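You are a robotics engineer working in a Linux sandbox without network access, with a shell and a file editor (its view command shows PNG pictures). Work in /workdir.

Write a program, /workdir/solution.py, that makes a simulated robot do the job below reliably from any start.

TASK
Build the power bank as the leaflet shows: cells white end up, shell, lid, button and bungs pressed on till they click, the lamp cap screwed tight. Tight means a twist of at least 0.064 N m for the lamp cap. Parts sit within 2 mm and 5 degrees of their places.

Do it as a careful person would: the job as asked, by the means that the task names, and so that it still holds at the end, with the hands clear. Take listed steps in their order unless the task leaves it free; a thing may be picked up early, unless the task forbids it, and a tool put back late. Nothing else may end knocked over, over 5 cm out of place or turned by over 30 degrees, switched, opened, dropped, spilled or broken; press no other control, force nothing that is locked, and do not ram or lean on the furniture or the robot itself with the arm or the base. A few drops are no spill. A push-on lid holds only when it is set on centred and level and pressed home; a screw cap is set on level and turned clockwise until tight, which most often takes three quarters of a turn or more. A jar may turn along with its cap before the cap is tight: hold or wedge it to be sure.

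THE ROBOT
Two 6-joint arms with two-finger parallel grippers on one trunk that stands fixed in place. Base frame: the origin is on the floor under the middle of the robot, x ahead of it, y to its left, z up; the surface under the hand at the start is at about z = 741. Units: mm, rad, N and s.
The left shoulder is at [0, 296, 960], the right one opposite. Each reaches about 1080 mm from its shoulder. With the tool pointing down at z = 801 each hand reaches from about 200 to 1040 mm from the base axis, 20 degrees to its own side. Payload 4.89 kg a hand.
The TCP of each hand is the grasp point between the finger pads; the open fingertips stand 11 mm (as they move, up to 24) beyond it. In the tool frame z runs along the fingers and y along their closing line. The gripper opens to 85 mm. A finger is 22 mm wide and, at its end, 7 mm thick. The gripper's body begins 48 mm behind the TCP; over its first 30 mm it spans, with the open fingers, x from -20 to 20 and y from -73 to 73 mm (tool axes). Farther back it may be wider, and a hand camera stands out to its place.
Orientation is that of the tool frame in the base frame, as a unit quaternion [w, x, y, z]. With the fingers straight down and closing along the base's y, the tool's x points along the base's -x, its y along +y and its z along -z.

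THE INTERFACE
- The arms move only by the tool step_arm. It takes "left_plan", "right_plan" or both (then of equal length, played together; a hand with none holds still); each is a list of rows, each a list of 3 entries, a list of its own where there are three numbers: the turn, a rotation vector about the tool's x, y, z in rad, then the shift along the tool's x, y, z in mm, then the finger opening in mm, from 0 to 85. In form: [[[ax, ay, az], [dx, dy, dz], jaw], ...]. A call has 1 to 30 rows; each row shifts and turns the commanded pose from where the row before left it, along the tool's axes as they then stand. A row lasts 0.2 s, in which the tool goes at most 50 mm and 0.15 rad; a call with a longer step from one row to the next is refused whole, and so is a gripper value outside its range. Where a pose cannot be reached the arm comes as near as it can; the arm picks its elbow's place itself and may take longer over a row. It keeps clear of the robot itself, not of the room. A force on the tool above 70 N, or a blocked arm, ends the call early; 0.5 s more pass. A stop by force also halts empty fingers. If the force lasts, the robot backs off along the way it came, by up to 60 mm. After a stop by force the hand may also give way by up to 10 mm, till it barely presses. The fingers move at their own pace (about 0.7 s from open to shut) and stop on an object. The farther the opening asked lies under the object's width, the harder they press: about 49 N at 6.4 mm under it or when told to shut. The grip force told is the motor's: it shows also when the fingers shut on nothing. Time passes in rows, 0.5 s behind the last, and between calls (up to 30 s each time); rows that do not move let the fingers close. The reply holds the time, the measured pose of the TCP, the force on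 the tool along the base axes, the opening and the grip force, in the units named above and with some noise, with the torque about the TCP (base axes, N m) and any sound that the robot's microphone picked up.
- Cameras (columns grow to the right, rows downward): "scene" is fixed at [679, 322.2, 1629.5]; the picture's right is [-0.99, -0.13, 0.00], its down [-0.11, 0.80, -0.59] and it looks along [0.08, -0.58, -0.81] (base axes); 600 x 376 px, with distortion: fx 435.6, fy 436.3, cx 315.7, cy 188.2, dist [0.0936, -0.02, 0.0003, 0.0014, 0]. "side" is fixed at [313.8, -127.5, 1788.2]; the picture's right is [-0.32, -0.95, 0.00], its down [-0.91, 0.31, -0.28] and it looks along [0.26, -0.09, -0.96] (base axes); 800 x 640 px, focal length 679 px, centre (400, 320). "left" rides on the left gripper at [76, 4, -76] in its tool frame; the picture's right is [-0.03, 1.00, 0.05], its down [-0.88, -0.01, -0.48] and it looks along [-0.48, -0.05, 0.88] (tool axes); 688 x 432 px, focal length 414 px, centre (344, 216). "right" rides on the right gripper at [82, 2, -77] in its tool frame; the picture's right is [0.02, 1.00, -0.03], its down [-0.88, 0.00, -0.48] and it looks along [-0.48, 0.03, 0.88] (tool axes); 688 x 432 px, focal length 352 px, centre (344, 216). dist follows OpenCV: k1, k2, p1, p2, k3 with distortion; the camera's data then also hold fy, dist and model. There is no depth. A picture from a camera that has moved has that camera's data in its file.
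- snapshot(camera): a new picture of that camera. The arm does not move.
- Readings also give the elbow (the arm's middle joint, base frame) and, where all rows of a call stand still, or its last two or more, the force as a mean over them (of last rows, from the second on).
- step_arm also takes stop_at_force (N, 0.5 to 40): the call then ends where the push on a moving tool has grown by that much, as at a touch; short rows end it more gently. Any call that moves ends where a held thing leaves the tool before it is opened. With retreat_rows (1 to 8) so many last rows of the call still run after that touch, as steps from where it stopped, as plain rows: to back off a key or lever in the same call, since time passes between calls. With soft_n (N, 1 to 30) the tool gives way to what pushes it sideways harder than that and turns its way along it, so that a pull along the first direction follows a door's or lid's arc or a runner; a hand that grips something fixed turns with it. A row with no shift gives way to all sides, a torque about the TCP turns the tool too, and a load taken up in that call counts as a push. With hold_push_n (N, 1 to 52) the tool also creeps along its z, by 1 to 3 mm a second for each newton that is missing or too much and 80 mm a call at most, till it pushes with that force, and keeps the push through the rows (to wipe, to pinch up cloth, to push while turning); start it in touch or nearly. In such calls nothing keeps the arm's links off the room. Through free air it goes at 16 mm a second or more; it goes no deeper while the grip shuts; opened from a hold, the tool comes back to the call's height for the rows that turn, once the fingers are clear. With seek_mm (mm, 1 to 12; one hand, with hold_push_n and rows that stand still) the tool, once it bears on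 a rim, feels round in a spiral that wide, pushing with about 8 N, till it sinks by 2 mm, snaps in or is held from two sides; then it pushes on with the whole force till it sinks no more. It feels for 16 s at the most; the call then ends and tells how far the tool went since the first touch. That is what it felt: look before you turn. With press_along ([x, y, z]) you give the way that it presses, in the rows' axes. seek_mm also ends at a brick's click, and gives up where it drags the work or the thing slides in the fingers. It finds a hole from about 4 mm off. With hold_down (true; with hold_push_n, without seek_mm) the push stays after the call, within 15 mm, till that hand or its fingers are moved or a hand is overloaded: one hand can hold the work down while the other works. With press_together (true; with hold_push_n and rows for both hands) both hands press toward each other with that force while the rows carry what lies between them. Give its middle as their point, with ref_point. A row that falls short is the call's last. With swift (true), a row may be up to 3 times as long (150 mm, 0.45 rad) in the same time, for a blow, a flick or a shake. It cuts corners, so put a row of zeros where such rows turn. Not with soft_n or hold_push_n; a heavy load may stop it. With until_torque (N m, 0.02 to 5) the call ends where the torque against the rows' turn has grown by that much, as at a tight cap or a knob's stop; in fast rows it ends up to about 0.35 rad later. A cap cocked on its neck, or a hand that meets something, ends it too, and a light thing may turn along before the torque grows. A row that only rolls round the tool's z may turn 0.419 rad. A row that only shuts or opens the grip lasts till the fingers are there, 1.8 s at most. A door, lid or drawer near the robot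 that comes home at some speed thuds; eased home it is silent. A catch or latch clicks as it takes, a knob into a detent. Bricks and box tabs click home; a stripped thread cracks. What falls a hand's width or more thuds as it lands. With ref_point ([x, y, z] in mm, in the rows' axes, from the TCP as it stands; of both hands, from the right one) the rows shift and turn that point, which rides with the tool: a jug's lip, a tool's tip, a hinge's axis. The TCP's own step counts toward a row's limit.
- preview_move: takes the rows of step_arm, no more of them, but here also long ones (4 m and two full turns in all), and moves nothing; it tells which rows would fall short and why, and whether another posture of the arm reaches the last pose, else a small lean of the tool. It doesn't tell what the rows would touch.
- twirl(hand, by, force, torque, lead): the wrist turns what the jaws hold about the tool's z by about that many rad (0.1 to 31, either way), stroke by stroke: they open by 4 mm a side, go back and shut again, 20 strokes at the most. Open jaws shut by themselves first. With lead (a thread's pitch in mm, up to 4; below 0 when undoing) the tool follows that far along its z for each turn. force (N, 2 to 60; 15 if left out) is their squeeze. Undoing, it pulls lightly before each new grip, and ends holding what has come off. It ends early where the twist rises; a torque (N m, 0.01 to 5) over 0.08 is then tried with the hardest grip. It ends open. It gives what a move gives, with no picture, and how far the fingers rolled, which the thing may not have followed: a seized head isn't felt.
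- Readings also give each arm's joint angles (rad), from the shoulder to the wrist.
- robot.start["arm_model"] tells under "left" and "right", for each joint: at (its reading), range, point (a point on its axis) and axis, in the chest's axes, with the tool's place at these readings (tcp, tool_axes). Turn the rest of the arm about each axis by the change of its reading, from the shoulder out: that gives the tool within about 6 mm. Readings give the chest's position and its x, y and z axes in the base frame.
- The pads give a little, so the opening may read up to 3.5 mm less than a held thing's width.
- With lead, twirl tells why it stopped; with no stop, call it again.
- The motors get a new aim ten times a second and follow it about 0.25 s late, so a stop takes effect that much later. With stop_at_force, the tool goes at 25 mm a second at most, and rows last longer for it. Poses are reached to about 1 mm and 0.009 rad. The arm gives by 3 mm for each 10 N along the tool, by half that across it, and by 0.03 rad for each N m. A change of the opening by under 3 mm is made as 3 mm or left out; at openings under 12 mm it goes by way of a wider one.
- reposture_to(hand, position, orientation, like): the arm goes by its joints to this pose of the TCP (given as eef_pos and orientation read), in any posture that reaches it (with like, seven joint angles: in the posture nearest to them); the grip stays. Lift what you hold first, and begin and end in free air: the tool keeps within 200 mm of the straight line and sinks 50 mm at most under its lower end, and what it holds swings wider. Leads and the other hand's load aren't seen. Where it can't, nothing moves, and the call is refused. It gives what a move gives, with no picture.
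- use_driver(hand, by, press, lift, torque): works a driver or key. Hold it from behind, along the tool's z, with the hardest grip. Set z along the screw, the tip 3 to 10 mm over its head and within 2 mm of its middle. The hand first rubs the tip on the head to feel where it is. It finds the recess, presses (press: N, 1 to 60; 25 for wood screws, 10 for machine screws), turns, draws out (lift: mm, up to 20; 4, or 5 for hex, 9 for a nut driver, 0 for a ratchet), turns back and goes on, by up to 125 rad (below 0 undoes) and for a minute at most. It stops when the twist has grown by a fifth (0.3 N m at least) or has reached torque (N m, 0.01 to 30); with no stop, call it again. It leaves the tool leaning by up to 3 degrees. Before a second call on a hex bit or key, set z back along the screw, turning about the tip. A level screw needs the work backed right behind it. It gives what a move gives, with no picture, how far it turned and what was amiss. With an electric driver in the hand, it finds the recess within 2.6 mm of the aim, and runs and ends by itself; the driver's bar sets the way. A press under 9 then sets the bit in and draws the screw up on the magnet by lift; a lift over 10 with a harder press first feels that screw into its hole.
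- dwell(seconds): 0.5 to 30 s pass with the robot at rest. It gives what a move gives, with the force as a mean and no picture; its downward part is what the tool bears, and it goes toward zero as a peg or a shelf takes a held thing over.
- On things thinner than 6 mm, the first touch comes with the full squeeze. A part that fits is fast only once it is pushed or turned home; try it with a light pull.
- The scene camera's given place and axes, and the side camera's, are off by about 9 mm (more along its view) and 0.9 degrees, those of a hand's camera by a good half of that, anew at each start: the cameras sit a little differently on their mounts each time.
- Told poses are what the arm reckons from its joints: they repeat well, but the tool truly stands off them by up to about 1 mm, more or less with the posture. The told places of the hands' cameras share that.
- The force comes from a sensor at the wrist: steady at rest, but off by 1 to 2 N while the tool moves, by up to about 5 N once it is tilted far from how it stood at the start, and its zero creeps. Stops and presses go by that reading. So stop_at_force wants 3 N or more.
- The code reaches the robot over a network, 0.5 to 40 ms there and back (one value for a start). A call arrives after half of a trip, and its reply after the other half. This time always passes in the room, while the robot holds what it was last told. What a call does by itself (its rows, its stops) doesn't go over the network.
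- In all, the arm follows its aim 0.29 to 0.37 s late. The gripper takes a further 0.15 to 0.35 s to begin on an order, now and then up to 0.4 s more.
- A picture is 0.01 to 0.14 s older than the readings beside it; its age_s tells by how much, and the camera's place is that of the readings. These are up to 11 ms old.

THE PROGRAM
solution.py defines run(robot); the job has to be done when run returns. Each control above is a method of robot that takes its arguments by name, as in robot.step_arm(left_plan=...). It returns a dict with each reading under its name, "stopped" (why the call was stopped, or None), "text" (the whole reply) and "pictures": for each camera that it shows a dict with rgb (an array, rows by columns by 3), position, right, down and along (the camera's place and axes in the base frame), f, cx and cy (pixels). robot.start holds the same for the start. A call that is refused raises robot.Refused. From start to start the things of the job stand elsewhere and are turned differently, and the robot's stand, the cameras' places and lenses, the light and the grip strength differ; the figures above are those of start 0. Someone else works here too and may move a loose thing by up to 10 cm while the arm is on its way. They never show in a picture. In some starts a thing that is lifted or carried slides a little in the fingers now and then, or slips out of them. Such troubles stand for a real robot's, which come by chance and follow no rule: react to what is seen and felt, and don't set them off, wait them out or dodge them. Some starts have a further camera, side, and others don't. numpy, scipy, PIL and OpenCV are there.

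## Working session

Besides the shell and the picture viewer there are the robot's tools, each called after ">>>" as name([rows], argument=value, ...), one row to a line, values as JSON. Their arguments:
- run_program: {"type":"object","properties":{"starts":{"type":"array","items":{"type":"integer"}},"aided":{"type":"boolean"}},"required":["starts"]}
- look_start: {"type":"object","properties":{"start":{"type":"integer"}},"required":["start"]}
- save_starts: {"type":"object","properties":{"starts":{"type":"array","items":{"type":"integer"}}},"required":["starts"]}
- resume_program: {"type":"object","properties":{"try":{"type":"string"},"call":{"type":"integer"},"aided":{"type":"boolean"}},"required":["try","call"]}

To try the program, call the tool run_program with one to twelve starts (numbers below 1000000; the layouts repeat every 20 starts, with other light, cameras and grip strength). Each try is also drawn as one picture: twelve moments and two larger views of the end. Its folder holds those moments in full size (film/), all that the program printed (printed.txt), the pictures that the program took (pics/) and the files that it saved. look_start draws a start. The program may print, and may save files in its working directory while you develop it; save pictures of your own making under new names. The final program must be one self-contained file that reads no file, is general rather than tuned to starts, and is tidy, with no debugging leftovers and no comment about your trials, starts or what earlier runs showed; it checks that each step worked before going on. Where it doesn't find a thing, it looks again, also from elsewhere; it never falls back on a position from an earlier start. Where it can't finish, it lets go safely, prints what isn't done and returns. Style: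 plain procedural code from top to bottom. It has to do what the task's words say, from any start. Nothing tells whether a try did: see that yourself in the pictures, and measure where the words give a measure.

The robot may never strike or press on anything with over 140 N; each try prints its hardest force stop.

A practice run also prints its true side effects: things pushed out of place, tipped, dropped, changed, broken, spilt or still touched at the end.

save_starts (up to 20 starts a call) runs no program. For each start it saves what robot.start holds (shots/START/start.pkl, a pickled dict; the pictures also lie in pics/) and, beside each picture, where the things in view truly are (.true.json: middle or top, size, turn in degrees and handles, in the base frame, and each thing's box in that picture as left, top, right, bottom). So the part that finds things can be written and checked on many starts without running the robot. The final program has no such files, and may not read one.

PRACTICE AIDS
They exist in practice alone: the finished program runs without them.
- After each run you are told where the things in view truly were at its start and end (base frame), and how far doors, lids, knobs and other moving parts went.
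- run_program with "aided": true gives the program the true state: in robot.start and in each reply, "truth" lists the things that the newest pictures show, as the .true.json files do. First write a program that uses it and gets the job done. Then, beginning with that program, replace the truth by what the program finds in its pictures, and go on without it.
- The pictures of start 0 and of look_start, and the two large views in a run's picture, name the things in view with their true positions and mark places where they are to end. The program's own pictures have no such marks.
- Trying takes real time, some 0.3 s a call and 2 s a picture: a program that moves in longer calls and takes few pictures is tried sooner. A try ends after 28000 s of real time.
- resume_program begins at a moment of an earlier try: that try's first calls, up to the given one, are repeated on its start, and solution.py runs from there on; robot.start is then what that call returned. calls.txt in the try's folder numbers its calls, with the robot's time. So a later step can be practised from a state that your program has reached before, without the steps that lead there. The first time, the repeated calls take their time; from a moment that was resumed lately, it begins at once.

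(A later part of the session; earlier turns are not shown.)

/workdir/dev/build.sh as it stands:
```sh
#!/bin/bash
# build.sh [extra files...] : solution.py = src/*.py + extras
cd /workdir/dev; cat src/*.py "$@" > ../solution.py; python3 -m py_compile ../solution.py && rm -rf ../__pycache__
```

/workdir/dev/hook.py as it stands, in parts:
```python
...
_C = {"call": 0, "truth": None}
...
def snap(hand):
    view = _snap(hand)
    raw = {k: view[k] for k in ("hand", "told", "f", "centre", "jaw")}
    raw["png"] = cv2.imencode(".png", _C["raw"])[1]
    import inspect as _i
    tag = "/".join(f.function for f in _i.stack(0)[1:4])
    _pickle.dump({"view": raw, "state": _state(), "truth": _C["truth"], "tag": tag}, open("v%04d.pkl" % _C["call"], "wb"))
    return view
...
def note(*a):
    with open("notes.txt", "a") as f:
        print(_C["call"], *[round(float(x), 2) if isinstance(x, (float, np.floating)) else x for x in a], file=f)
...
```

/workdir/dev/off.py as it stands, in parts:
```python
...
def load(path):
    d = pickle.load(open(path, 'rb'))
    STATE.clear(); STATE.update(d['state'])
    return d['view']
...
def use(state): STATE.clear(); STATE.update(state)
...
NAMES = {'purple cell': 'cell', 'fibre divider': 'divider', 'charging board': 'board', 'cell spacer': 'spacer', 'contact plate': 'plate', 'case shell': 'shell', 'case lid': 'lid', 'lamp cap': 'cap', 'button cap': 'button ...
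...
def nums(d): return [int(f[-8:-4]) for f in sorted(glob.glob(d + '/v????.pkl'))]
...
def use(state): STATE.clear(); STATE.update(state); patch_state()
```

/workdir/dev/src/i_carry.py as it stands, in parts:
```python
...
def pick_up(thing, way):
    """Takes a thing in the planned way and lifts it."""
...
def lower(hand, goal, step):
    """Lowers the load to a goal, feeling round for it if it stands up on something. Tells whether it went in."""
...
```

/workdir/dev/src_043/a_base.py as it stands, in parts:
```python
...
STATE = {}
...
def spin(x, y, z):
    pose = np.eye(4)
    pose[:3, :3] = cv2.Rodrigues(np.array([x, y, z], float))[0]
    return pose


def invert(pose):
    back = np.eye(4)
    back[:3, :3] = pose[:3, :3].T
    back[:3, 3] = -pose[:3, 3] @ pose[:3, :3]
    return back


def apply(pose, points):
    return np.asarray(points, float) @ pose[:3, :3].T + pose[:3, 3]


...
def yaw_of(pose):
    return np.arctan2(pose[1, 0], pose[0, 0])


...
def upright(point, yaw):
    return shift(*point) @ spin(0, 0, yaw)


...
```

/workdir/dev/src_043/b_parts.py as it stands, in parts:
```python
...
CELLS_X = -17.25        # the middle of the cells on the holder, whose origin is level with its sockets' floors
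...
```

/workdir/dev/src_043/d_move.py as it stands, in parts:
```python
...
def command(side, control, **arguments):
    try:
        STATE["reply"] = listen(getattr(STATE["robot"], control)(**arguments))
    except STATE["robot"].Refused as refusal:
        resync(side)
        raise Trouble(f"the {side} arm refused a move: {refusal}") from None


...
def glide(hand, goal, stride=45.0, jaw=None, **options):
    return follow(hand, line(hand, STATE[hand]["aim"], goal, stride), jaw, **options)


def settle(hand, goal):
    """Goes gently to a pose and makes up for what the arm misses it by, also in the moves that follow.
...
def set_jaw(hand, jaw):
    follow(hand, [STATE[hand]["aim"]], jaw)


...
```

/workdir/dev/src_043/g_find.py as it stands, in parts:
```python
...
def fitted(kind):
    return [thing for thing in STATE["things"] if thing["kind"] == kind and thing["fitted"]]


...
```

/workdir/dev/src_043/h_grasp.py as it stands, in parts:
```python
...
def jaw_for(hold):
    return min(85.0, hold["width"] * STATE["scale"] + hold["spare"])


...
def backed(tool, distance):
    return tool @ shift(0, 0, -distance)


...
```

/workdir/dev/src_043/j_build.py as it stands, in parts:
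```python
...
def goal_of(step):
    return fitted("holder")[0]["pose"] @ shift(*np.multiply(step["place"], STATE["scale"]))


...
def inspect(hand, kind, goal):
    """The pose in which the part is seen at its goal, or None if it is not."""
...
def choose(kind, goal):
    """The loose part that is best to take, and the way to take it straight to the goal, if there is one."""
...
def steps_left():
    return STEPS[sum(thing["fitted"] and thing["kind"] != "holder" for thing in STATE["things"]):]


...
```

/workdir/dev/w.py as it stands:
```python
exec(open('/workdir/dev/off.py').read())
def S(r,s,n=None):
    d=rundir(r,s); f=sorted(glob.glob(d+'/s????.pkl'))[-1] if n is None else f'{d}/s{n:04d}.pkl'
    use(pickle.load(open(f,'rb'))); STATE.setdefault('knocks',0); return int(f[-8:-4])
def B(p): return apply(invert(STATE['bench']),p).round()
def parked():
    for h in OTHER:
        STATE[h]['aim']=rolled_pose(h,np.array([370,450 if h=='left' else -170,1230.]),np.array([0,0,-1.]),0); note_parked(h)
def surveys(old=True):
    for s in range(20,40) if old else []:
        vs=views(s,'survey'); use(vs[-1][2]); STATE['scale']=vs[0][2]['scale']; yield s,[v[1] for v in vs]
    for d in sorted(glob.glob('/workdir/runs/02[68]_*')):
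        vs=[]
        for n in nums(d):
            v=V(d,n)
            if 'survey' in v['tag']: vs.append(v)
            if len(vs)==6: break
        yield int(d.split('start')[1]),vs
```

```bash
cd /workdir/dev; cat src/i_carry.py
```

```text
# ---------------------------------------------------------------- picking up and setting down

def close_looks(hand, hover):
    """Two pictures of what lies before the hand at this pose: one from the side, then one from there."""
    high = backed(hover, (raised(hover, 85) - hover)[2, 3] / -hover[2, 2])
    views = []
    for roll in sorted((1.3, -1.3, 0.7, -0.7), key=lambda roll: (-abs(roll), abs(roll_of(hand, hover) + roll))):
        side = raised(high @ spin(0, 0, roll), 85)
        if not views and room_gap(hand, side, 85) > 8:
            travel(hand, side, 85)
            views.append(snap(hand))
    travel(hand, hover, 85)
    return views + [snap(hand)]


def take_aim(thing, way):
    """Has a close look at a thing. Returns the tool's pose for the planned hold on it."""
    kind, hand = thing["kind"], way["hand"]
    take_turn(hand)
    views = close_looks(hand, backed(way["take"], LOOK_BACK))
    pose, _ = refined(kind, views, thing["pose"], (10, 5, 3, 2), thing["askew"])
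    share = refined(kind, views[-1:], pose, (2,), thing["askew"])[1]
    note(kind, hand, way["hold"]["tilt"], way["hold"]["aside"], "cost", way["cost"], "share", share, six(invert(thing["pose"]) @ pose), "z", pose[2, 3] - STATE["table"])
    if share < (0.2 if thing["askew"] else 0.35):
        forget(thing)
        lose(kind, thing["pose"], "is not where it was seen")
    pose = squared(kind, pose) if thing["askew"] else pose
    take = pose @ invert(thing["pose"]) @ way["take"]
    thing["pose"] = pose
    take_stock(views)
    if length(apply(take, PADS) - apply(way["take"], PADS)).mean() > 6:
        raise Trouble(f"the {kind} lies otherwise than it seemed")
    return take


def pick_up(thing, way):
    """Takes a thing in the planned way and lifts it."""
    kind, hand, hold = thing["kind"], way["hand"], way["hold"]
    take = take_aim(thing, way)
    width = hold["width"] * STATE["scale"]
    set_jaw(hand, jaw_for(hold))
    thin = hand_gap(take, width, []) < 3
    if settle(hand, backed(take, 30)) or glide(hand, shift(0, 0, 3 * thin) @ take, 4, stop_at_force=6):
        mishap = "could not be reached, as the fingers met something"
    elif not thing["askew"] and noted("last look", refined(kind, [snap(hand)], thing["pose"], (3, 2), kind in CARDS)[1]) < 0.18:
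        mishap = "is no longer between the fingers"
    else:
        if thin and glide(hand, shift(0, 0, -8) @ take, 0.8, stop_at_force=4):
            glide(hand, shift(0, 0, -6) @ STATE[hand]["aim"], 2)
        set_jaw(hand, width - hold["squeeze"])
        note("grip", opening(hand) - width, STATE["reply"][hand + "_force"])
        mishap = None if grips(hand, hold) and -3.5 < opening(hand) - width < 2.5 else "was not gripped as it should be"
    if mishap:
        STATE["snags"].append(take)
        set_jaw(hand, jaw_for(hold))
        glide(hand, backed(take, LOOK_BACK), 9)
        forget(thing)
        lose(kind, thing["pose"], mishap)
    if thin:
        take[2, 3] = told(hand)[2, 3]
    miss = invert(told(hand)) @ take
    STATE[hand]["load"] = {
        "kind": kind, "hold": hold, "down": down_in_hand(hand), "askew": thing["askew"],
        "origin": take @ invert(hold["grip"]), "balls": np.insert(hull_of(kind), 3, 2.0, axis=1),
        "grip": shift(miss[0, 3], 0, miss[2, 3]) @ spin(0, rotation_vector(miss)[1], 0) @ invert(hold["grip"])}
    forget(thing)
    glide(hand, shift(0, 0, 25) @ take, 5)


def down_in_hand(hand):
    """The angle from the fingers' direction to straight down."""
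    return np.arctan2(*-STATE[hand]["aim"][2, [0, 2]])


def look_in_hand(hand, bumped):
    """Measures how far the load has slid between the pads and, if it may have been bumped, how far it has turned."""
    load = STATE[hand]["load"]
    kind, grip, card = load["kind"], load["grip"], load["kind"] in CARDS
    view, loops = {**snap(hand), "told": STATE[hand]["mount"]}, held_loops(kind)
    pivot = shift(*apply(grip, 2 * middle_of(kind, STANDING))) if card else shift(0, 0, tip_depth(opening(hand)) - 8)
    downs = np.linspace(load["down"], down_in_hand(hand), 1 + int(15 * abs(load["down"] - down_in_hand(hand))))
    swung = [pivot @ spin(0, turn, 0) @ invert(pivot) @ grip for turn in (np.arange(-0.1, 0.101, 0.01) if card else [0])]
    axes, aside = pivot @ spin(0, downs.mean(), 0), 2.0 * (len(downs) > 1)
    slid, best = grip, 0.0
    for ways, doubt in ((np.arange(-2, 2.1, 0.5), 0), (np.arange(-14, 20, 0.5), 0.08)):
        start = ranked([view], loops, [shift(*apply(spin(0, down, 0), [0, 0, way])) @ pose
                                       for way in ways for down in downs for pose in swung])[0]
        pose, share, _, _ = fit([view], loops, start, axes, [aside, 0.3, 3, 0.003, 0.05 * card, 0.003], (4, 2, 2))
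        if share - doubt > best:
            slid, best = pose, share
    turned, share, _, _ = fit([view], loops, slid, axes, [3, 0, 3, 0, 0.1, 0], (12, 6, 3, 2))
    if bumped and share > max(best + 0.25, 0.55) and kind not in SMALL:
        slid = turned
    sights = unit(hull_of(kind, grip) - eye(view)[:3, 3])
    if card or length(np.cross(sights, hull_of(kind, slid) - hull_of(kind, grip))).max() > 1.7:
        load["grip"] = slid
    note("in hand", best, share, six(invert(axes) @ slid @ invert(grip) @ axes)[[0, 1, 2, 4]], "" if load["grip"] is grip or card else "SLID")


def holding_at(hand, pose):
    """The tool's pose that brings the load to this pose."""
    return pose @ invert(STATE[hand]["load"]["grip"])


def height_over(hand, goal):
    return (told_load(hand) - goal)[2, 3] / STATE["scale"]


def press(hand, forces):
    """Pushes straight down, harder and harder till a sound is heard, and eases off.

    The hand gives way sideways, since a slanting push would pry the case off the holder.
    """
    zero, heard, pushing = np.array(STATE["reply"][hand + "_force"]), len(STATE["sounds"]), 0
    for force in forces + (3,):
        if len(STATE["sounds"]) == heard or force < pushing:
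            aim = STATE[hand]["aim"]
            inward = unit((STATE[hand]["base"] - aim[:3, 3]) * [1, 1, 0])
            aside = SPLAY * (force - pushing) * inward + GIVE * (STATE["reply"][hand + "_force"] - zero) * [1, 1, 0]
            follow(hand, [shift(*aside * min(row / 3, 1)) @ aim for row in range(1, 7)],
                   hold_push_n=force, press_along=(-aim[2, :3]).tolist())
            pushing = force
            note("press", force, STATE["reply"][hand + "_force"], (told(hand) - aim)[:3, 3], STATE["sounds"])


def lower(hand, goal, step):
    """Lowers the load to a goal, feeling round for it if it stands up on something. Tells whether it went in."""
    entry = step["entry"] * STATE["scale"] + 3
    STATE["sounds"] = []
    for tried, (x, y) in enumerate(PROBES):
        if tried:
            glide(hand, shift(0, 0, max(8, goal[2, 3] + entry + 3 - told_load(hand)[2, 3])) @ STATE[hand]["aim"], 5)
        if x == y == 0:
            travel(hand, raised(holding_at(hand, goal), STATE[hand]["jaw"], load_balls(hand)))
            look_in_hand(hand, tried > 0)
        put = holding_at(hand, goal)
        across = unit(put[:3, 1] * [1, 1, 0])
        put = shift(*x * np.cross(across, [0, 0, -1]) + y * across) @ put
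        settle(hand, shift(0, 0, entry) @ put)
        glide(hand, shift(0, 0, -8) @ put, 1.2, stop_at_force=step["push"])
        note("down", x, y, height_over(hand, goal), STATE["reply"].get("heard"))
        if STATE["sounds"] or height_over(hand, goal) < step["seated"]:
            return True
    return False


def let_go(hand):
    """Opens the fingers and draws them off the load."""
    load, STATE[hand]["load"] = STATE[hand]["load"], None
    set_jaw(hand, jaw_for(load["hold"]))
    glide(hand, backed(STATE[hand]["aim"], 45), 9)


def set_down(hand, goal):
    """Leaves the load at a place. A part that lay askew may settle otherwise, and is looked at anew."""
    kind, askew = STATE[hand]["load"]["kind"], STATE[hand]["load"]["askew"]
    down = lower(hand, goal, stage(kind, None, 20, 5, 4))
    let_go(hand)
    if down and not askew:
        add_loose(kind, goal, fetched=True)
    else:
        STATE["astray"][kind] = goal


def releases(kind, place):
    """The poses from which a part settles into this place when it is let go, each with a cost."""
    poses = [(shift(0, 0, lift) @ place, lift) for lift in ((0, 4, 8) if kind in SMALL else (0,))]
    for lean in PARTS[kind].get("leans", ()) if tilt_of(place) < 0.1 else ():
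        edge = shift(np.sign(lean) * hull_of(kind)[:, 0].max(), 0, 0)
        poses.append((place @ edge @ spin(0, lean, 0) @ invert(edge), 10 * abs(lean)))
    return poses


def free_places(thing):
    """Poses for a thing where a fresh picture shows bare table before the holder, each with a cost."""
    kind, bench = thing["kind"], STATE["bench"]
    take_turn("right")
    view = look_at("right", apply(bench, [-60, -210, 0]), yaw_of(bench) + np.pi / 2, 0.25, 440)
    if view is None:
        return []
    image = np.log(cv2.GaussianBlur(view["rgb"], (0, 0), 1.2) + 25)
    bare = np.float32(cv2.morphologyEx(image, cv2.MORPH_GRADIENT, np.ones((3, 3))).max(2) < 0.06)
    paint(view, padded(thing, 6), bare, 1)
    for other in STATE["things"]:
        if other is not thing:
            paint(view, padded(other, 0), bare, 0)
    x, y = np.meshgrid(np.arange(-460, 360, 2), np.arange(FRONT_Y, 0, 2))
    ground = apply(bench, np.stack([x, y, 0 * x], -1))
    clutter = 1 - sample(bare * view["free"], project(view, ground))
    rests = PARTS[kind]["rests"][:None if thing["askew"] or tilt_of(thing["pose"]) > 0.5 else 1]
    places = []
    for rest in rests:
        for yaw in (0,) if PARTS[kind]["turns"] is ALL_ROUND and not thing["askew"] else ALL_ROUND[::2]:
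            outline = apply(spin(0, 0, yaw), rectangle(*np.ptp(hull_of(kind, rest), axis=0)[:2] + 48, 0))
            foot = cv2.fillConvexPoly(np.zeros((131, 131), np.float32), np.int32(outline[:, :2] / 2 + 65.5), 1)
            costs = 200 * cv2.filter2D(clutter, -1, foot / foot.sum()) + np.hypot(x + 80, y + 200) / 200
            costs[(y + outline[:, 1].min() < FRONT_Y + 30) | (abs(x + 50) > 270)] = np.inf
            for _ in range(4):
                best = np.unravel_index(costs.argmin(), costs.shape)
                if costs[best] < 15:
                    places.append((resting(kind, rest, ground[best], yaw_of(bench) + yaw), costs[best]))
                costs[np.hypot(x - x[best], y - y[best]) < 70] = np.inf
    note("free", len(places), np.sort([cost for _, cost in places])[:12:3])
    return sorted(places, key=lambda place: place[1])


def fetch(thing):
    """Stands a thing on a free place, or else lays it so that this can be done next. Tells whether a hand got at it."""
    places = free_places(thing)
    goals = [[(pose, cost + more) for pose, more in releases(thing["kind"], place)[:None if thing["askew"] else 1]]
             for place, cost in places]
    standing = [goal for group in goals if tilt_of(group[0][0]) < 0.1 for goal in group]
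    lying = [group for group in goals if tilt_of(group[0][0]) >= 0.1]
    way = plan(thing, standing, True)
    for group in lying:
        if way is None or way["cost"] > 40:
            halfway = plan(thing, group, True)
            if halfway and halfway["cost"] < 25 and plan(thing, standing, True, group[0][0]):
                way = halfway
    way = way or plan(thing, sum(lying, []), True)
    if way:
        pick_up(thing, way)
        set_down(way["hand"], way["goal"])
    return way is not None
```

```bash
cd /workdir/dev; cat src/j_build.py
```

```text
# ---------------------------------------------------------------- building

def goal_of(step):
    return fitted("holder")[0]["pose"] @ shift(*np.multiply(step["place"], STATE["scale"]))


def sits_at(pose, goal):
    return np.abs(pose - goal)[:3, 3].max() < 4 and tilt_of(pose) < 0.12


def inspect(hand, kind, goal):
    """The pose in which the part is seen at its goal, or None if it is not."""
    views = close_looks(hand, backed(STATE[hand]["aim"], 25))
    loops = held_loops(kind)[kind == "cell":]
    if kind in CARDS:
        start = ranked(views, loops, [goal @ spin(0, lean, 0) for lean in np.arange(-0.07, 0.071, 0.005)])[0]
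        pose, share, _, _ = fit(views, loops, start, goal, [0.3, 1, 2, 0, 0.03, 0.02])
    else:
        pose, share, _, _ = fit(views, loops, goal, goal, [2, 2, 2, 0, 0, 0.03])
    note("SEEN", kind, share, six(invert(goal) @ pose))
    return pose if share > 0.3 and sits_at(pose, goal) else None


def clicks():
    """How many more parts were heard to snap home than to pop off."""
    return len(STATE["sounds"]) - 2 * STATE["sounds"].count("pop")


def push_on(hand, kind, pose):
    """Pushes on a part's top with the fingertips."""
    hold = holds_of(kind, pose)[0]
    jaw = hold["width"] * STATE["scale"] - 8
    _, tool = access(hand, kind, pose, hold, STATE["things"])
    if tool is not None:
        tool[2, 3] = pose[2, 3] + hold["high"] * STATE["scale"] + tip_depth(jaw)
        travel(hand, backed(tool, 40), jaw)
        settle(hand, backed(tool, 12))
        glide(hand, backed(tool, -5), 1.2, stop_at_force=5)
        press(hand, PUSHES)
        glide(hand, backed(tool, 40), 9)


def reseat_case(hand, wanted):
    """Presses the lid down again if something popped, and fewer clicks than wanted have made up for it."""
    for lid in fitted("lid"):
        if "pop" in STATE["sounds"] and clicks() < wanted:
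            push_on(hand, "lid", lid["pose"])


def click_home(hand, kind, goal):
    """Presses the load on and lets go. If it has not clicked by then, the fingertips push on its top."""
    if clicks() < 1:
        press(hand, PUSHES[:-2])
    note("in", height_over(hand, goal))
    let_go(hand)
    for _ in range(2):
        reseat_case(hand, 1)
        if clicks() < 1:
            push_on(hand, kind, goal)
    reseat_case(hand, 1)
    if clicks() < 1:
        pose = inspect(hand, kind, goal)
        if pose is None or (pose - goal)[2, 3] > 1:
            lose(kind, goal, "did not click")
        print(f"the {kind} is seen to be down in its place, though no click was heard")


def twirl(hand, angle):
    """Turns the cap. Tells whether the wrist felt it go tight."""
    command(hand, "twirl", hand=hand, by=angle, force=25, torque=TWIST, lead=float(np.sign(angle)))
    resync(hand)
    note("twirl", STATE["reply"]["fingers rolled"], STATE["reply"]["stopped"], STATE["sounds"])
    return "torque asked" in str(STATE["reply"]["stopped"])


def screw_home(hand, goal):
    """Turns the cap from its place on the neck till it is tight and is seen to be down on the lid."""
    load, STATE[hand]["load"] = STATE[hand]["load"], None
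    pose, home = goal, goal @ shift(0, 0, -THREAD * STATE["scale"])
    tight = False
    for _ in range(4):
        tool = shift(0, 0, (pose - goal)[2, 3]) @ goal @ load["hold"]["grip"]
        if length((told(hand) - tool)[:3, 3]) > 3:
            set_jaw(hand, jaw_for(load["hold"]))
            settle(hand, backed(tool, 20))
            glide(hand, tool, 4, stop_at_force=6)
        if tight:
            twirl(hand, -5.0)       # it went tight too soon, so it is turned back to find the thread
        tight = twirl(hand, 30.0)
        glide(hand, backed(STATE[hand]["aim"], 45), 9, jaw_for(load["hold"]))
        reseat_case(hand, 0)
        pose = inspect(hand, "cap", shift(0, 0, 1) @ home)
        if pose is None:
            lose("cap", goal, "does not sit on its neck")
        if tight and (pose - home)[2, 3] < 1.4:
            return
    raise Stuck("the cap does not get tight")


def choose(kind, goal):
    """The loose part that is best to take, and the way to take it straight to the goal, if there is one."""
    if not loose(kind):
        search(kind)
    if not loose(kind):
        raise Stuck(f"no loose {kind} is to be seen")
    likely = sorted(loose(kind), key=lambda thing: -thing["share"])[:PARTS[kind]["count"] - len(fitted(kind))]
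    options = [(plan(thing, [(goal, 0)]), thing) for thing in likely]
    way, thing = min(options, key=lambda option: (not sits_at(option[1]["pose"], goal), option[1]["askew"],
                                                  option[0]["cost"] if option[0] else np.inf))
    return thing, way


def make_way(thing):
    """Moves a loose part that keeps the hands from this one. Tells whether there was such a part."""
    middle = np.array([[*middle_of(thing["kind"], thing["pose"]), 70]])
    near = [other for kind in PARTS if kind not in CARDS for other in loose(kind)
            if other is not thing and things_gap(middle, [other]) < 0]
    return any(fetch(other) for other in sorted(near, key=lambda other: things_gap(middle, [other])))


def fit_part(step):
    """One go at a step. Tells whether the part is now in place, not just brought nearer."""
    kind, goal = step["kind"], goal_of(step)
    thing, way = choose(kind, goal)
    if sits_at(thing["pose"], goal) and not step["finish"]:
        thing["fitted"] = True
        return True
    awkward = way is None or kind not in CARDS and (thing["askew"] or way["cost"] > 7 and not thing["fetched"])
    if awkward and fetch(thing):
        return False
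    if way is None and make_way(thing):
        return False
    if way is None:
        forget(thing)
        lose(kind, thing["pose"], "lies where no hand gets at it")
    hand, goal = way["hand"], STATE[way["hand"]]["reckoning"] @ way["goal"]
    pick_up(thing, way)
    if not lower(hand, goal, step):
        raise Trouble(f"the {kind} does not go in")
    if step["finish"] == "screw":
        screw_home(hand, goal)
    elif step["finish"] == "click":
        click_home(hand, kind, goal)
        inspect(hand, kind, goal)  #DEV
    else:
        let_go(hand)
        if inspect(hand, kind, goal) is None:
            lose(kind, goal, "is not seen in its place")
    STATE["things"].append({"kind": kind, "pose": way["goal"], "fitted": True})
    return True


def make_room():
    """Moves a part that the growing power bank would hem in. Tells whether there is none left."""
    case = [{"kind": step["kind"], "pose": goal_of(step)} for step in STEPS if step["finish"]]
    for thing in [thing for kind in SMALL + ("spacer", "plate", "lid") for thing in loose(kind)]:
        if things_gap(np.array([[*thing["pose"][:3, 3], 70]]), case) < 0:
            way = plan(thing, [(thing["pose"], 0)], True, among=STATE["things"] + case)
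            if (way is None or way["cost"] > 12) and not thing["fetched"] and fetch(thing):
                return False
    return True


def clear_hand(hand):
    """Puts back what the hand still holds, and draws it up."""
    arm = STATE[hand]
    if arm["load"]:
        glide(hand, raised(arm["aim"], arm["jaw"], load_balls(hand)), 5)
        set_down(hand, arm["load"]["origin"])
    if raised(arm["aim"], arm["jaw"])[2, 3] > arm["aim"][2, 3] + 1:
        glide(hand, raised(arm["aim"], arm["jaw"]), 15)


def persist(action, *arguments):
    """Has go after go at something, tidying up in between. Tells whether it got done."""
    for hand in OTHER:
        STATE[hand]["shy"] = 0
    for attempt in range(GOES):
        try:
            for hand in OTHER if attempt else []:
                clear_hand(hand)
            mark()
            for kind in list(STATE["astray"]):
                search(kind)
            if action(*arguments):
                return True
        except Trouble as trouble:
            print(trouble)
            note("TROUBLE", trouble, STATE["reply"]["stopped"], STATE["reply"].get("heard"))
    return False


def steps_left():
    return STEPS[sum(thing["fitted"] and thing["kind"] != "holder" for thing in STATE["things"]):]


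def retire(hand):
    """Leaves the hand empty and out of the way. A load that cannot be put back is set down where it is."""
    for attempt in range(2):
        try:
            if attempt and STATE[hand]["load"]:
                glide(hand, shift(0, 0, STATE["table"] - told(hand)[2, 3]) @ STATE[hand]["aim"], 3, stop_at_force=4)
                let_go(hand)
            clear_hand(hand)
            return park(hand)
        except (Trouble, Stuck) as trouble:
            print(trouble)


def run(robot):
    STATE.clear()
    STATE.update(robot=robot, reply=robot.start, table=741.0, scale=1.0, things=[], astray={}, stands=[], snags=[],
                 sounds=[], knocks=0, surveys=0)
    for hand in OTHER:
        STATE[hand] = read_arm(robot.start, hand)
        note_parked(hand)
    try:
        for hand in OTHER:
            park(hand)
        find_holder()
        find_parts()
        enlist_left()
        persist(make_room)
        for step in STEPS:
            if not persist(fit_part, step):
                raise Stuck(f"the {step['kind']} could not be fitted")
    except (Trouble, Stuck) as trouble:
        print(trouble)
    for hand in OTHER:
        retire(hand)
    print("not done: " + ", ".join(step["kind"] for step in steps_left()) if steps_left() else "the power bank is built")
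```

```bash
cd /workdir/dev; python3 fin.py 44; cat fin.py; cat rep.sh; ls ../runs | tail -20; ls ../runs/044_start117 | head -20
```

```text
117 0.93 divider [-0.9  0.4] board [2.7 0.3] spacer [-0.2 -0.2] plate [0.6 0.3] shell [-0.1  0. ] lid [-0.1  0.5] button [0.6 0.8] cap [0.7 0.3]
123 0.96 divider [-1.2  0.4] board [2.5 0.2] spacer [-0.3  0.8] plate [0.7 0.1] shell [0.2 0.8] lid [0.2 0.1] button [0.7 1.1] cap [0.6 0.5]
128 0.93 divider [ 0.7 -0.6] board [-0.1 -0.7] spacer [-0.6 -0.4] plate [-0.6  0.1] shell [ 0.3 -0. ] lid [0.3 0.3] button [0.9 0.5] cap [ 0.7 -0. ]
132 0.96 divider [0.5 0.4] board [1.5 0.2] spacer [ 0.1 -0.1] plate [0.1 0.3] shell [ 0.1 -0.2] lid [0.1 0.2] button [0.7 0.3] cap [0.6 0.7]
133 1.08 divider [-1.8 -0.4] board [ 2.4 -0.3] spacer [ 0.3 -0. ] plate [0.5 0.5] shell [ 0.1 -0.1] lid [0.1 0.1] button [0.4 0.2] cap [0.4 0.3]
135 1.02 divider [0.3 0.5] board [-1.9  0.9] spacer [-0.4  0.7] plate [-0.2  0.6] shell [0.4 0.3] lid [0.4 0.8] button [0.6 1.3] cap [0.6 0.6]
138 1.02 divider [1.  0.5] board [-2.3 -0.1] spacer [0.2 0.9] plate [0.2 0.8] shell [-0.1  0.4] lid [-0.1  1.1] button [0.2 0.6] cap [0.1 0.8]
139 1.05 divider [-1.5 -0.4] board [ 2.2 -0.2] spacer [-0.2  0. ] plate [-1.2 -0.3] shell [0.2 0.2] lid [ 0.2 -0.3] button [0.4 0. ] cap [0.1 0.2]
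140 0.92 divider [-1.5 -0.6] board [-2.  -0.7] spacer [-0.  -0.1] plate [ 0.8 -0.5] shell [ 0.1 -0.9] lid [ 0.1 -0.2] button [0.9 0.1] cap [ 0.7 -0.4]
141 1.08 divider [-1.6 -0.4] board [-0.7 -0.3] spacer [ 0.3 -0.1] plate [1.3 0.3] shell [-0.1 -0.1] lid [-0.1 -0.1] button [ 0.9 -0. ] cap [-0.2  0.1]
154 0.99 divider [-1.6  0.5] board [0.8 0. ] spacer [-0.4 -0.1] plate [-1.1 -0. ] shell [ 0.1 -0.4] lid [ 0.1 -0.4] button [0.5 0.4] cap [ 0.9 -0.2]
156 0.99 divider [-0.1  0.5] board [-1.8  0. ] spacer [-0.1 -0.2] plate [-0.1 -0.2] shell [0.1 0.6] lid [0.1 0.4] button [0.5 0.2] cap [0.5 0.5]
# fin.py RUN : end state against nominal places, from the last truth
exec(open('/workdir/dev/w.py').read())
for d in sorted(glob.glob(f'/workdir/runs/{int(sys.argv[1]):03d}_*')):
    for n in nums(d)[::-1]:
        p=pickle.load(open(f'{d}/v{n:04d}.pkl','rb'))
        if p['truth'] and len(p['truth'])>=16: break
    use(p['state']); s=STATE['scale']; T={}
    for t in p['truth']: T.setdefault(NAMES.get(t['name']),[]).append(t)
    H=fitted('holder')[0]['pose'].copy()
    loc=lambda k:apply(invert(H),[t['centre'] for t in T[k]]).mean(0)
    o=(loc('shell')+loc('lid')+2*(loc('cell')-[CELLS_X*s,0,0]))/4; o[2]=loc('cell')[2]-32.5*s
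    nom=dict(divider=(38,0,31),board=(56,0,36.5),spacer=(CELLS_X,0,65),plate=(CELLS_X,0,72),shell=(0,0,40),lid=(0,0,82.5),button=(4.7,0,90.8),cap=(NECK_X,0,93.5))
    print(d[-3:],round(s,2),*[f"{k} {(loc(k)-o-np.array(v)*s).round(1)[[0,2]]}" for k,v in nom.items()])
#!/bin/bash
# rep.sh RUN : troubles per start
for d in /workdir/runs/$(printf %03d $1)_*; do echo "== ${d##*start} $(tail -1 $d/printed.txt)"; grep -E "TROUBLE|SLID|examined|pop|missing \['|^[0-9]+ left" $d/notes.txt | cut -c1-${2:-110}; done
036_start104
037_start104
038_start104
039_start104
040_start104
041_start104
042_start104
043_start104
044_start117
044_start123
044_start128
044_start132
044_start133
044_start135
044_start138
044_start139
044_start140
044_start141
044_start154
044_start156
calls.txt
film
film.png
log.txt
notes.txt
pics
printed.txt
s0041.pkl
s0055.pkl
s0098.pkl
s0125.pkl
s0154.pkl
s0180.pkl
s0207.pkl
s0235.pkl
s0259.pkl
s0289.pkl
s0333.pkl
s0358.pkl
s0381.pkl
```

View /workdir/start0/pics/000_side.png

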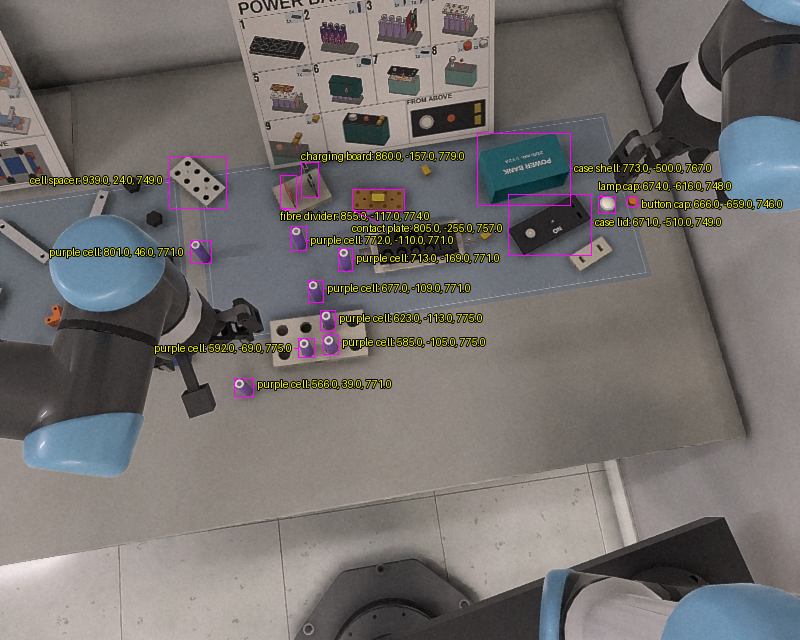

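```bash
cd /workdir/dev; cat tr.py; cat w.py; cat > lean.py <<'EOF'
# lean.py RUN : board and divider middle over time
exec(open('/workdir/dev/w.py').read())
for d in sorted(glob.glob(f'/workdir/runs/{int(sys.argv[1]):03d}_*')):
    out=[];last=None
    for n in nums(d):
        p=pickle.load(open(f'{d}/v{n:04d}.pkl','rb'))
        if not p['truth'] or not p['state']['things']: continue
        use(p['state']); s=STATE['scale']
        nf=sum(t['fitted'] for t in STATE['things'])-1
        if nf<9 or nf==9 and 'inspect' not in p['tag']: continue
        H=fitted('holder')[0]['pose']
        for t in p['truth']:
            if NAMES.get(t['name'])=='board':
                x=apply(invert(H),t['centre'])[0]-56*s
                if last is None or abs(x-last)>0.7: out.append(f"[{nf}{'i' if 'inspect' in p['tag'] else ''}] {x:.1f}"); last=x
    print(d[-3:],*out)
EOF
python3 lean.py 44; grep -h "SEEN board" ../runs/044_*/notes.txt
```

```text
# tr.py run start [from] : truth heights of the assembly at each picture
exec(open('/workdir/dev/w.py').read())
d=rundir(int(sys.argv[1]),sys.argv[2]); last=None
for n in nums(d):
    D=pickle.load(open(f'{d}/v{n:04d}.pkl','rb')); use(D['state'])
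    if not D['truth'] or 'bench' not in STATE or len(fitted('cell'))<8 or n<int((sys.argv[3:]or[0])[0]): continue
    out={}; cz=[]
    for t in D['truth']:
        p=apply(invert(STATE['bench']),t['centre'])
        if abs(p[0])<80 and abs(p[1])<30:
            if t['name']=='purple cell': cz.append(p[2])
            elif t['name'] in ('case shell','case lid','cell spacer','lamp cap','button cap'): out[NAMES[t['name']]]='%d..%d'%tuple(t['foot_top_z'])
    if cz: out['cells']='%.1f'%np.mean(cz)
    key={k:v for k,v in out.items() if last is None or last.get(k)!=v}
    if key: print(n,D['tag'].split('/')[1],*[f'{k} {v}' for k,v in key.items()])
    last={**(last or {}),**out}
exec(open('/workdir/dev/off.py').read())
def S(r,s,n=None):
    d=rundir(r,s); f=sorted(glob.glob(d+'/s????.pkl'))[-1] if n is None else f'{d}/s{n:04d}.pkl'
    use(pickle.load(open(f,'rb'))); STATE.setdefault('knocks',0); return int(f[-8:-4])
def B(p): return apply(invert(STATE['bench']),p).round()
def parked():
    for h in OTHER:
        STATE[h]['aim']=rolled_pose(h,np.array([370,450 if h=='left' else -170,1230.]),np.array([0,0,-1.]),0); note_parked(h)
def surveys(old=True):
    for s in range(20,40) if old else []:
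        vs=views(s,'survey'); use(vs[-1][2]); STATE['scale']=vs[0][2]['scale']; yield s,[v[1] for v in vs]
    for d in sorted(glob.glob('/workdir/runs/02[68]_*')):
        vs=[]
        for n in nums(d):
            v=V(d,n)
            if 'survey' in v['tag']: vs.append(v)
            if len(vs)==6: break
        yield int(d.split('start')[1]),vs
117 [9i] 2.9 [12i] 2.0 [15i] 3.0
123 [9i] 0.7 [15i] 1.7 [15i] 2.7
128 [9i] -0.1 [15i] 0.9 [16i] -0.1
132 [9i] 2.5 [15i] 3.4 [15i] 2.3
133 [9i] -3.4 [15i] 2.7 [17i] 1.7
135 [9i] 2.2 [15i] -1.7
138 [9i] 1.5 [10i] 2.5 [17i] -2.8
139 [9i] 2.4 [15i] 1.4 [17i] 2.4
140 [9i] -2.8 [12i] -1.7 [13i] -2.8 [15i] -1.8 [17i] -2.8
141 [9i] 2.2 [17i] -0.7
154 [9i] 0.5 [12i] 1.5 [14] 0.5 [15i] 1.7
156 [9i] -1.6
381 SEEN board 0.56 [ 0.6 -0.5 -0.7 -0.  -4.3 -0.8]
325 SEEN board 0.57 [ 0.2 -0.3 -0.2  0.  -1.3  0.1]
432 SEEN board 0.56 [-0.3 -0.1 -0.5 -0.   0.6 -0.1]
318 SEEN board 0.38 [-0.2  0.2  0.2  0.   3.2 -0.1]
337 SEEN board 0.52 [-0.2 -0.1 -0.1 -0.  -3.6 -0. ]
318 SEEN board 0.53 [-0.1 -0.3 -1.1  0.   3.5 -0.1]
334 SEEN board 0.58 [ 0.7  0.3 -0.5 -0.  -3.9 -0.3]
322 SEEN board 0.55 [-0.  -0.1  0.2 -0.  -3.8 -0.3]
331 SEEN board 0.59 [ 0.1 -0.   0.   0.   3.7 -0.4]
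354 SEEN board 0.47 [ 0.9  0.5 -0.5 -0.  -4.1 -0.8]
343 SEEN board 0.51 [ 0.2 -0.5 -1.1 -0.   0.2 -0.4]
375 SEEN board 0.43 [-0.1  0.5  0.5  0.  -4.6  0.1]
```

```bash
cd /workdir/dev; python3 - <<'EOF'
import pickle,glob,json
f=sorted(glob.glob('/workdir/runs/044_start117/v*.pkl'))[-1]
p=pickle.load(open(f,'rb'))
for t in p['truth']:
    if 'cell' not in t['name'] or 'spacer' in t['name']: print(t)
print(open(glob.glob('/workdir/shots/0/pics/*side*.true.json')[0]).read()[:1500])
EOF
```

```text
{'name': 'fibre divider', 'centre': [632.0, -291.0, 779.0], 'size': [1.0, 39.0, 58.0], 'yaw': -100.0, 'tilt': 4, 'foot_top_z': [750.0, 807.0]}
{'name': 'charging board', 'centre': [628.0, -311.0, 784.0], 'size': [7.0, 39.0, 68.0], 'yaw': -100.0, 'tilt': 4, 'foot_top_z': [750.0, 818.0]}
{'name': 'cell spacer', 'centre': [640.0, -241.0, 810.0], 'size': [93.0, 46.0, 15.0], 'yaw': 80.0, 'tilt': 0, 'foot_top_z': [803.0, 818.0]}
{'name': 'contact plate', 'centre': [641.0, -242.0, 817.0], 'size': [86.0, 37.0, 9.0], 'yaw': 81.0, 'tilt': 0, 'foot_top_z': [812.0, 822.0]}
{'name': 'case shell', 'centre': [638.0, -257.0, 787.0], 'size': [131.0, 51.0, 74.0], 'yaw': 81.0, 'tilt': 0, 'foot_top_z': [750.0, 824.0]}
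{'name': 'case lid', 'centre': [638.0, -257.0, 827.0], 'size': [131.0, 51.0, 16.0], 'yaw': -100.0, 'tilt': 0, 'foot_top_z': [819.0, 835.0]}
{'name': 'lamp cap', 'centre': [644.0, -219.0, 837.0], 'size': [26.0, 26.0, 14.0], 'yaw': -93.0, 'tilt': 0, 'foot_top_z': [830.0, 844.0]}
{'name': 'button cap', 'centre': [637.0, -262.0, 835.0], 'size': [14.0, 14.0, 9.0], 'yaw': -105.0, 'tilt': 0, 'foot_top_z': [830.0, 839.0]}
{"time_s": 0.0, "things": [{"name": "purple cell", "centre": [566.0, 39.0, 771.0], "size": [17.0, 17.0, 60.0], "yaw": -180.0, "tilt": 0, "foot_top_z": [741.0, 802.0], "box": [234, 378, 253, 396]}, {"name": "purple cell", "centre": [801.0, 46.0, 771.0], "size": [17.0, 17.0, 60.0], "yaw": -39.0, "tilt": 0, "foot_top_z": [741.0, 802.0], "box": [190, 240, 211, 263]}, {"name": "purple cell", "centre": [592.0, -69.0, 775.0], "size": [17.0, 17.0, 60.0], "yaw": 75.0, "tilt": 0, "foot_top_z": [745.0, 805.0], "box": [298, 338, 314, 357]}, {"name": "purple cell", "centre": [772.0, -110.0, 771.0], "size": [17.0, 17.0, 60.0], "yaw": 72.0, "tilt": 0, "foot_top_z": [741.0, 802.0], "box": [291, 226, 306, 250]}, {"name": "purple cell", "centre": [585.0, -105.0, 775.0], "size": [17.0, 17.0, 60.0], "yaw": 30.0, "tilt": 0, "foot_top_z": [745.0, 805.0], "box": [323, 335, 338, 354]}, {"name": "purple cell", "centre": [623.0, -113.0, 775.0], "size": [17.0, 17.0, 60.0], "yaw": -60.0, "tilt": 0, "foot_top_z": [745.0, 805.0], "box": [320, 310, 335, 330]}, {"name": "purple cell", "centre": [677.0, -109.0, 771.0], "size": [17.0, 17.0, 60.0], "yaw": 151.0, "tilt": 0, "foot_top_z": [741.0, 802.0], "box": [308, 280, 323, 302]}, {"name": "purple cell", "centre": [713.0, -169.0, 771.0], "size": [17.0, 17.0, 60.0], "yaw": 116.0, "tilt": 0, "foot_top_z": [741.0, 802.0], "box": [338, 248, 352, 271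]}, {"name": "fibre divider", "centre": [855.0, -117.0, 774.0], "size": [1.0, 39.0, 57.0], "yaw": -82.0, "tilt": 2, 
```

```bash
cd /workdir/dev; cat > lean.py <<'EOF'
# lean.py RUN [kind]: signed tilt of the board over time
exec(open('/workdir/dev/w.py').read())
kind=(sys.argv[2:] or ['board'])[0]
for d in sorted(glob.glob(f'/workdir/runs/{int(sys.argv[1]):03d}_*')):
    out=[];last=None
    for n in nums(d):
        p=pickle.load(open(f'{d}/v{n:04d}.pkl','rb'))
        if not p['truth'] or not p['state']['things']: continue
        use(p['state']); s=STATE['scale']
        nf=sum(t['fitted'] for t in STATE['things'])-1
        if nf<(9 if kind=='board' else 8): continue
        H=fitted('holder')[0]['pose']
        for t in p['truth']:
            if NAMES.get(t['name'])==kind:
                x=apply(invert(H),t['centre'])[0]-(56 if kind=='board' else 38)*s
                key=(t['tilt'],np.sign(x)*(t['tilt']>1),abs(x)<6)
                if key!=last: out.append(f"[{nf}{p['tag'].split('/')[0 if 'close' not in p['tag'] else 1][:7]}] {t['tilt']}d {x:.1f}"); last=key
    print(d[-3:],*out)
EOF
python3 lean.py 44; python3 lean.py 31; python3 lean.py 28; cat mkresume.py; grep -h -B1 -A3 "in hand" ../runs/044_start117/notes.txt | grep -B4 "SEEN board"
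```

```text
117 [9take_ai] 2d -145.6 [9look_in] 2d 1.1 [9inspect] 4d 2.9
123 [9take_ai] 2d -215.7 [9look_in] 2d 1.7 [9look_in] 0d -0.3 [9inspect] 1d 0.7 [15inspect] 4d 1.7
128 [9take_ai] 2d -214.1 [9look_in] 2d 1.9 [9look_in] 1d -0.1 [12inspect] 0d -0.1
132 [9take_ai] 2d -174.1 [9look_in] 2d -0.5 [9inspect] 4d 2.5
133 [9take_ai] 2d -229.6 [9look_in] 2d 1.0 [9inspect] 4d -3.4 [15inspect] 4d 2.7
135 [9take_ai] 2d -190.4 [9look_in] 2d 1.1 [9inspect] 4d 2.2 [15inspect] 4d -1.7
138 [9take_ai] 2d -203.1 [9look_in] 2d 0.5 [9inspect] 4d 1.5 [17inspect] 4d -2.8
139 [9take_ai] 2d -228.0 [9look_in] 2d -0.7 [9inspect] 4d 2.4
140 [9take_ai] 2d -208.4 [9look_in] 2d 1.3 [9inspect] 4d -2.8
141 [9take_ai] 2d -190.7 [9look_in] 2d 1.2 [9inspect] 4d 2.2 [17inspect] 0d -0.7
154 [9take_ai] 2d -143.9 [9look_in] 2d 1.5 [9inspect] 1d 0.5 [12inspect] 0d 1.5
156 [9take_ai] 3d -148.4 [9look_in] 3d 1.2 [9inspect] 4d -1.6
100 [9take_ai] 2d -207.1 [9look_in] 2d 1.5 [9inspect] 4d 2.7
101 [9take_ai] 2d -190.5 [9look_in] 2d 1.5 [9inspect] 4d -2.5
102 [9take_ai] 2d -196.2 [9look_in] 2d 0.3 [9inspect] 4d 1.5
104 [9take_ai] 2d -216.6 [9look_in] 2d 1.2 [9inspect] 4d -1.8
105 [9take_ai] 2d -204.5 [9look_in] 2d 1.7 [9look_in] 3d -1.9 [9inspect] 1d 0.5 [15inspect] 4d 1.5
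106 [9take_ai] 2d -223.4 [9look_in] 2d 0.0 [9inspect] 4d 2.2 [15inspect] 4d -2.9
107 [9take_ai] 2d -206.9 [9look_in] 2d -0.9 [9inspect] 4d 2.1 [15inspect] 4d -0.9
109 [9take_ai] 2d -219.6 [9look_in] 2d -1.4 [9inspect] 4d 2.6
110 [9take_ai] 2d -194.0 [9look_in] 2d 0.8 [9inspect] 4d 1.9
111 [9take_ai] 2d -235.1 [9look_in] 2d -1.2 [9inspect] 4d 0.9 [16inspect] 4d -3.2
114 [9take_ai] 2d -145.4 [9look_in] 2d 0.8 [9look_in] 0d -1.1
116 [9take_ai] 3d -148.1 [9look_in] 3d 0.6 [9inspect] 4d 2.5 [16look_at] 6d -0.3
import sys,glob
d=glob.glob(f'/workdir/runs/{int(sys.argv[1]):03d}_start'+(sys.argv[3] if len(sys.argv)>3 else '*'))[0]; n=int(sys.argv[2])
open('/workdir/dev/resume.py','w').write('\n_RESUME = (%d, %r)\n'%(n,open(f'{d}/s{n:04d}.pkl','rb').read()))
--
368 grip 0.11 [-0.2, -0.4, 0.4]
371 in hand 0.56 0.75 [ 0.  -0.2  0.3  2.2] 
375 down 0 0 -0.84 None
381 SEEN board 0.56 [ 0.6 -0.5 -0.7 -0.  -4.3 -0.8]Traceback (most recent call last):
  File "/workdir/dev/lean.py", line 8, in <module>
    if not p['truth'] or not p['state']['things']: continue
                             ~~~~~~~~~~^^^^^^^^^^
KeyError: 'things'
```

```bash
cd /workdir/dev; cp -r src src_044; sed -n '/^358 /,/^382 /p' ../runs/044_start117/log.txt | cut -c1-200; grep -n "" ../runs/044_start117/notes.txt | sed -n '/:35[0-9] /,/:382 /p' | head -12; awk '$1>=366 && $1<=381' ../runs/044_start117/log.txt | cut -c1-220; cat t6.py
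```

```text
74:352 down 0 0 -0.8 None
75:358 SEEN divider 0.78 [ 0.3 -0.2 -0.2 -0.  -0.8  0.2]
76:362 board right 0 0 cost 1.35 share 1.0 [-0.2 -0.3 -0.3  0.   0.  -0.3] z 3.29
77:367 last look 0.56
78:368 grip 0.11 [-0.2, -0.4, 0.4]
79:371 in hand 0.56 0.75 [ 0.  -0.2  0.3  2.2] 
80:375 down 0 0 -0.84 None
81:381 SEEN board 0.56 [ 0.6 -0.5 -0.7 -0.  -4.3 -0.8]
82:385 spacer right 0 0 cost 1.75 share 1.0 [-0.2 -0.3  0.2  0.   0.  -0. ] z 10.19
83:395 last look 0.79
84:396 grip -0.07 [-0.2, -0.6, 0.5]
85:399 in hand 0.66 0.7 [-0.  -0.2 -0.3  0. ] 
366 step_ r {'stop_at_force': 6} 666.9 [779.9, -185.0, 807.4] F [-0.5, -0.3, 0.3] M [0.02, -0.07, 0.0] o 51.2 0.1 
368 step_ r  668.4 [779.9, -185.0, 807.3] F [-0.2, -0.4, 0.4] M [0.03, 0.0, 0.0] o 38.8 60.4 
369 step_ r  670.1 [780.0, -184.9, 831.7] F [-0.1, 0.0, -0.3] M [-0.03, -0.01, -0.04] o 38.8 60.8 
370 step_ r  673.9 [628.2, -307.8, 907.5] F [0.1, 0.3, 0.1] M [-0.03, 0.03, -0.02] o 38.8 60.9 
372 step_ r {'stop_at_force': 8} 677.9 [628.3, -307.6, 829.3] F [-0.2, -0.1, 0.3] M [-0.01, -0.02, -0.01] o 38.8 61.1 
373 step_ r  678.8 [628.3, -307.5, 829.2] F [-0.1, 0.2, 0.3] M [-0.06, -0.01, 0.0] o 38.8 60.8 
374 step_ r  679.6 [629.0, -308.4, 830.3] F [-0.5, -0.1, 0.0] M [-0.02, -0.06, -0.01] o 38.8 60.7 
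375 step_ r {'stop_at_force': 8} 683.6 [628.9, -308.9, 815.1] F [-0.1, -0.1, 1.1] M [0.02, 0.02, -0.01] o 38.8 60.9 stopped in row 17 (right hand): the force on the tool changed by as much as was asked; the commanded pos
376 step_ r  685.1 [628.9, -308.9, 815.1] F [-0.1, -0.4, 0.2] M [0.04, -0.01, -0.01] o 50.5 0.0 
377 step_ r  686.9 [628.4, -311.1, 859.8] F [-0.2, -0.5, -0.6] M [0.07, -0.01, -0.04] o 50.5 0.1 
378 step_ r  690.6 [628.8, -312.0, 885.9] F [0.0, 0.0, 0.0] M [-0.02, 0.01, -0.03] o 85.2 0.0 
380 step_ r  694.3 [628.9, -312.4, 884.9] F [0.0, -0.1, 0.0] M [0.0, 0.0, -0.01] o 85.2 0.0 

_lower = lower
def lower(hand, goal, step):
    kind = step["kind"]
    if step["place"] is not None and kind in _DROPS:
        _DROPS.remove(kind)
        poses = route(hand, raised(holding_at(hand, goal), STATE[hand]["jaw"], load_balls(hand)), STATE[hand]["jaw"])
        n = max(2, int(len(poses) * np.random.default_rng(_C["call"] + globals().get("_SEED", 0)).uniform(0.15, 0.9)))
        follow(hand, poses[:n])
        note("DROP", kind, n, len(poses), told_load(hand)[2, 3] - STATE["table"])
        load, STATE[hand]["load"] = STATE[hand]["load"], None
        set_jaw(hand, min(85, opening(hand) + 10))
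        lose(kind, told(hand) @ load["grip"], "was let fall")
    return _lower(hand, goal, step)
```

```bash
cd /workdir/dev; cat > t8.py <<'EOF'

def tell(tag, kind="charging board"):
    snap("right")
    H = fitted("holder")[0]["pose"]
    cells = np.mean([apply(invert(H), t["centre"]) for t in _C["truth"] if t["name"] == "purple cell"], 0) - [CELLS_X * STATE["scale"], 0, 0]
    for t in _C["truth"]:
        if t["name"] == kind:
            note("TRUE", tag, t["tilt"], (apply(invert(H), t["centre"]) - [56 * STATE["scale"], 0, 0])[:2], "yaw", (t["yaw"] - np.degrees(yaw_of(H)) + 90) % 180 - 90, "cells", cells[:2], STATE["reply"]["right_force"], STATE["reply"]["right_moment"])

def resumed():
    step = steps_left()[0]
    kind, goal = step["kind"], goal_of(step)
    thing, way = choose(kind, goal)
    hand, goal = way["hand"], way["goal"]
    pick_up(thing, way)
    lower(hand, goal, step)
    tell("down")
    load = STATE[hand]["load"]
    STATE[hand]["load"] = None
    set_jaw(hand, jaw_for(load["hold"]))
    tell("open")
    command(hand, "dwell", seconds=3)
    tell("later")
    glide(hand, backed(STATE[hand]["aim"], 45), 9)
    hold = load["hold"]
    width = hold["width"] * STATE["scale"]
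    for want, twist in ((0, 0), (2, 0), (0, 0), (-2, 0), (0, 0.035), (1, 0.035), (2, 0.035), (-1, 0.035)):
        pose = inspect(hand, kind, goal)
        tool = pose @ hold["grip"]
        set_jaw(hand, jaw_for(hold))
        settle(hand, backed(tool, 30))
        settle(hand, tool)
        set_jaw(hand, width - 2.5)
        tell("gripped")
        tool = upright(pose[:3, 3], yaw_of(goal) + twist) @ spin(0, np.radians(want), 0) @ hold["grip"]
        settle(hand, tool)
        tell(f"set {want} {twist}")
        set_jaw(hand, jaw_for(hold))
        tell("open")
        glide(hand, backed(STATE[hand]["aim"], 45), 9)
        command(hand, "dwell", seconds=20)
        tell("later")
    inspect(hand, kind, goal)
EOF
python3 mkresume.py 44 358 117; ./build.sh t8.py hook.py resume.py
```

```text
(no output)
```

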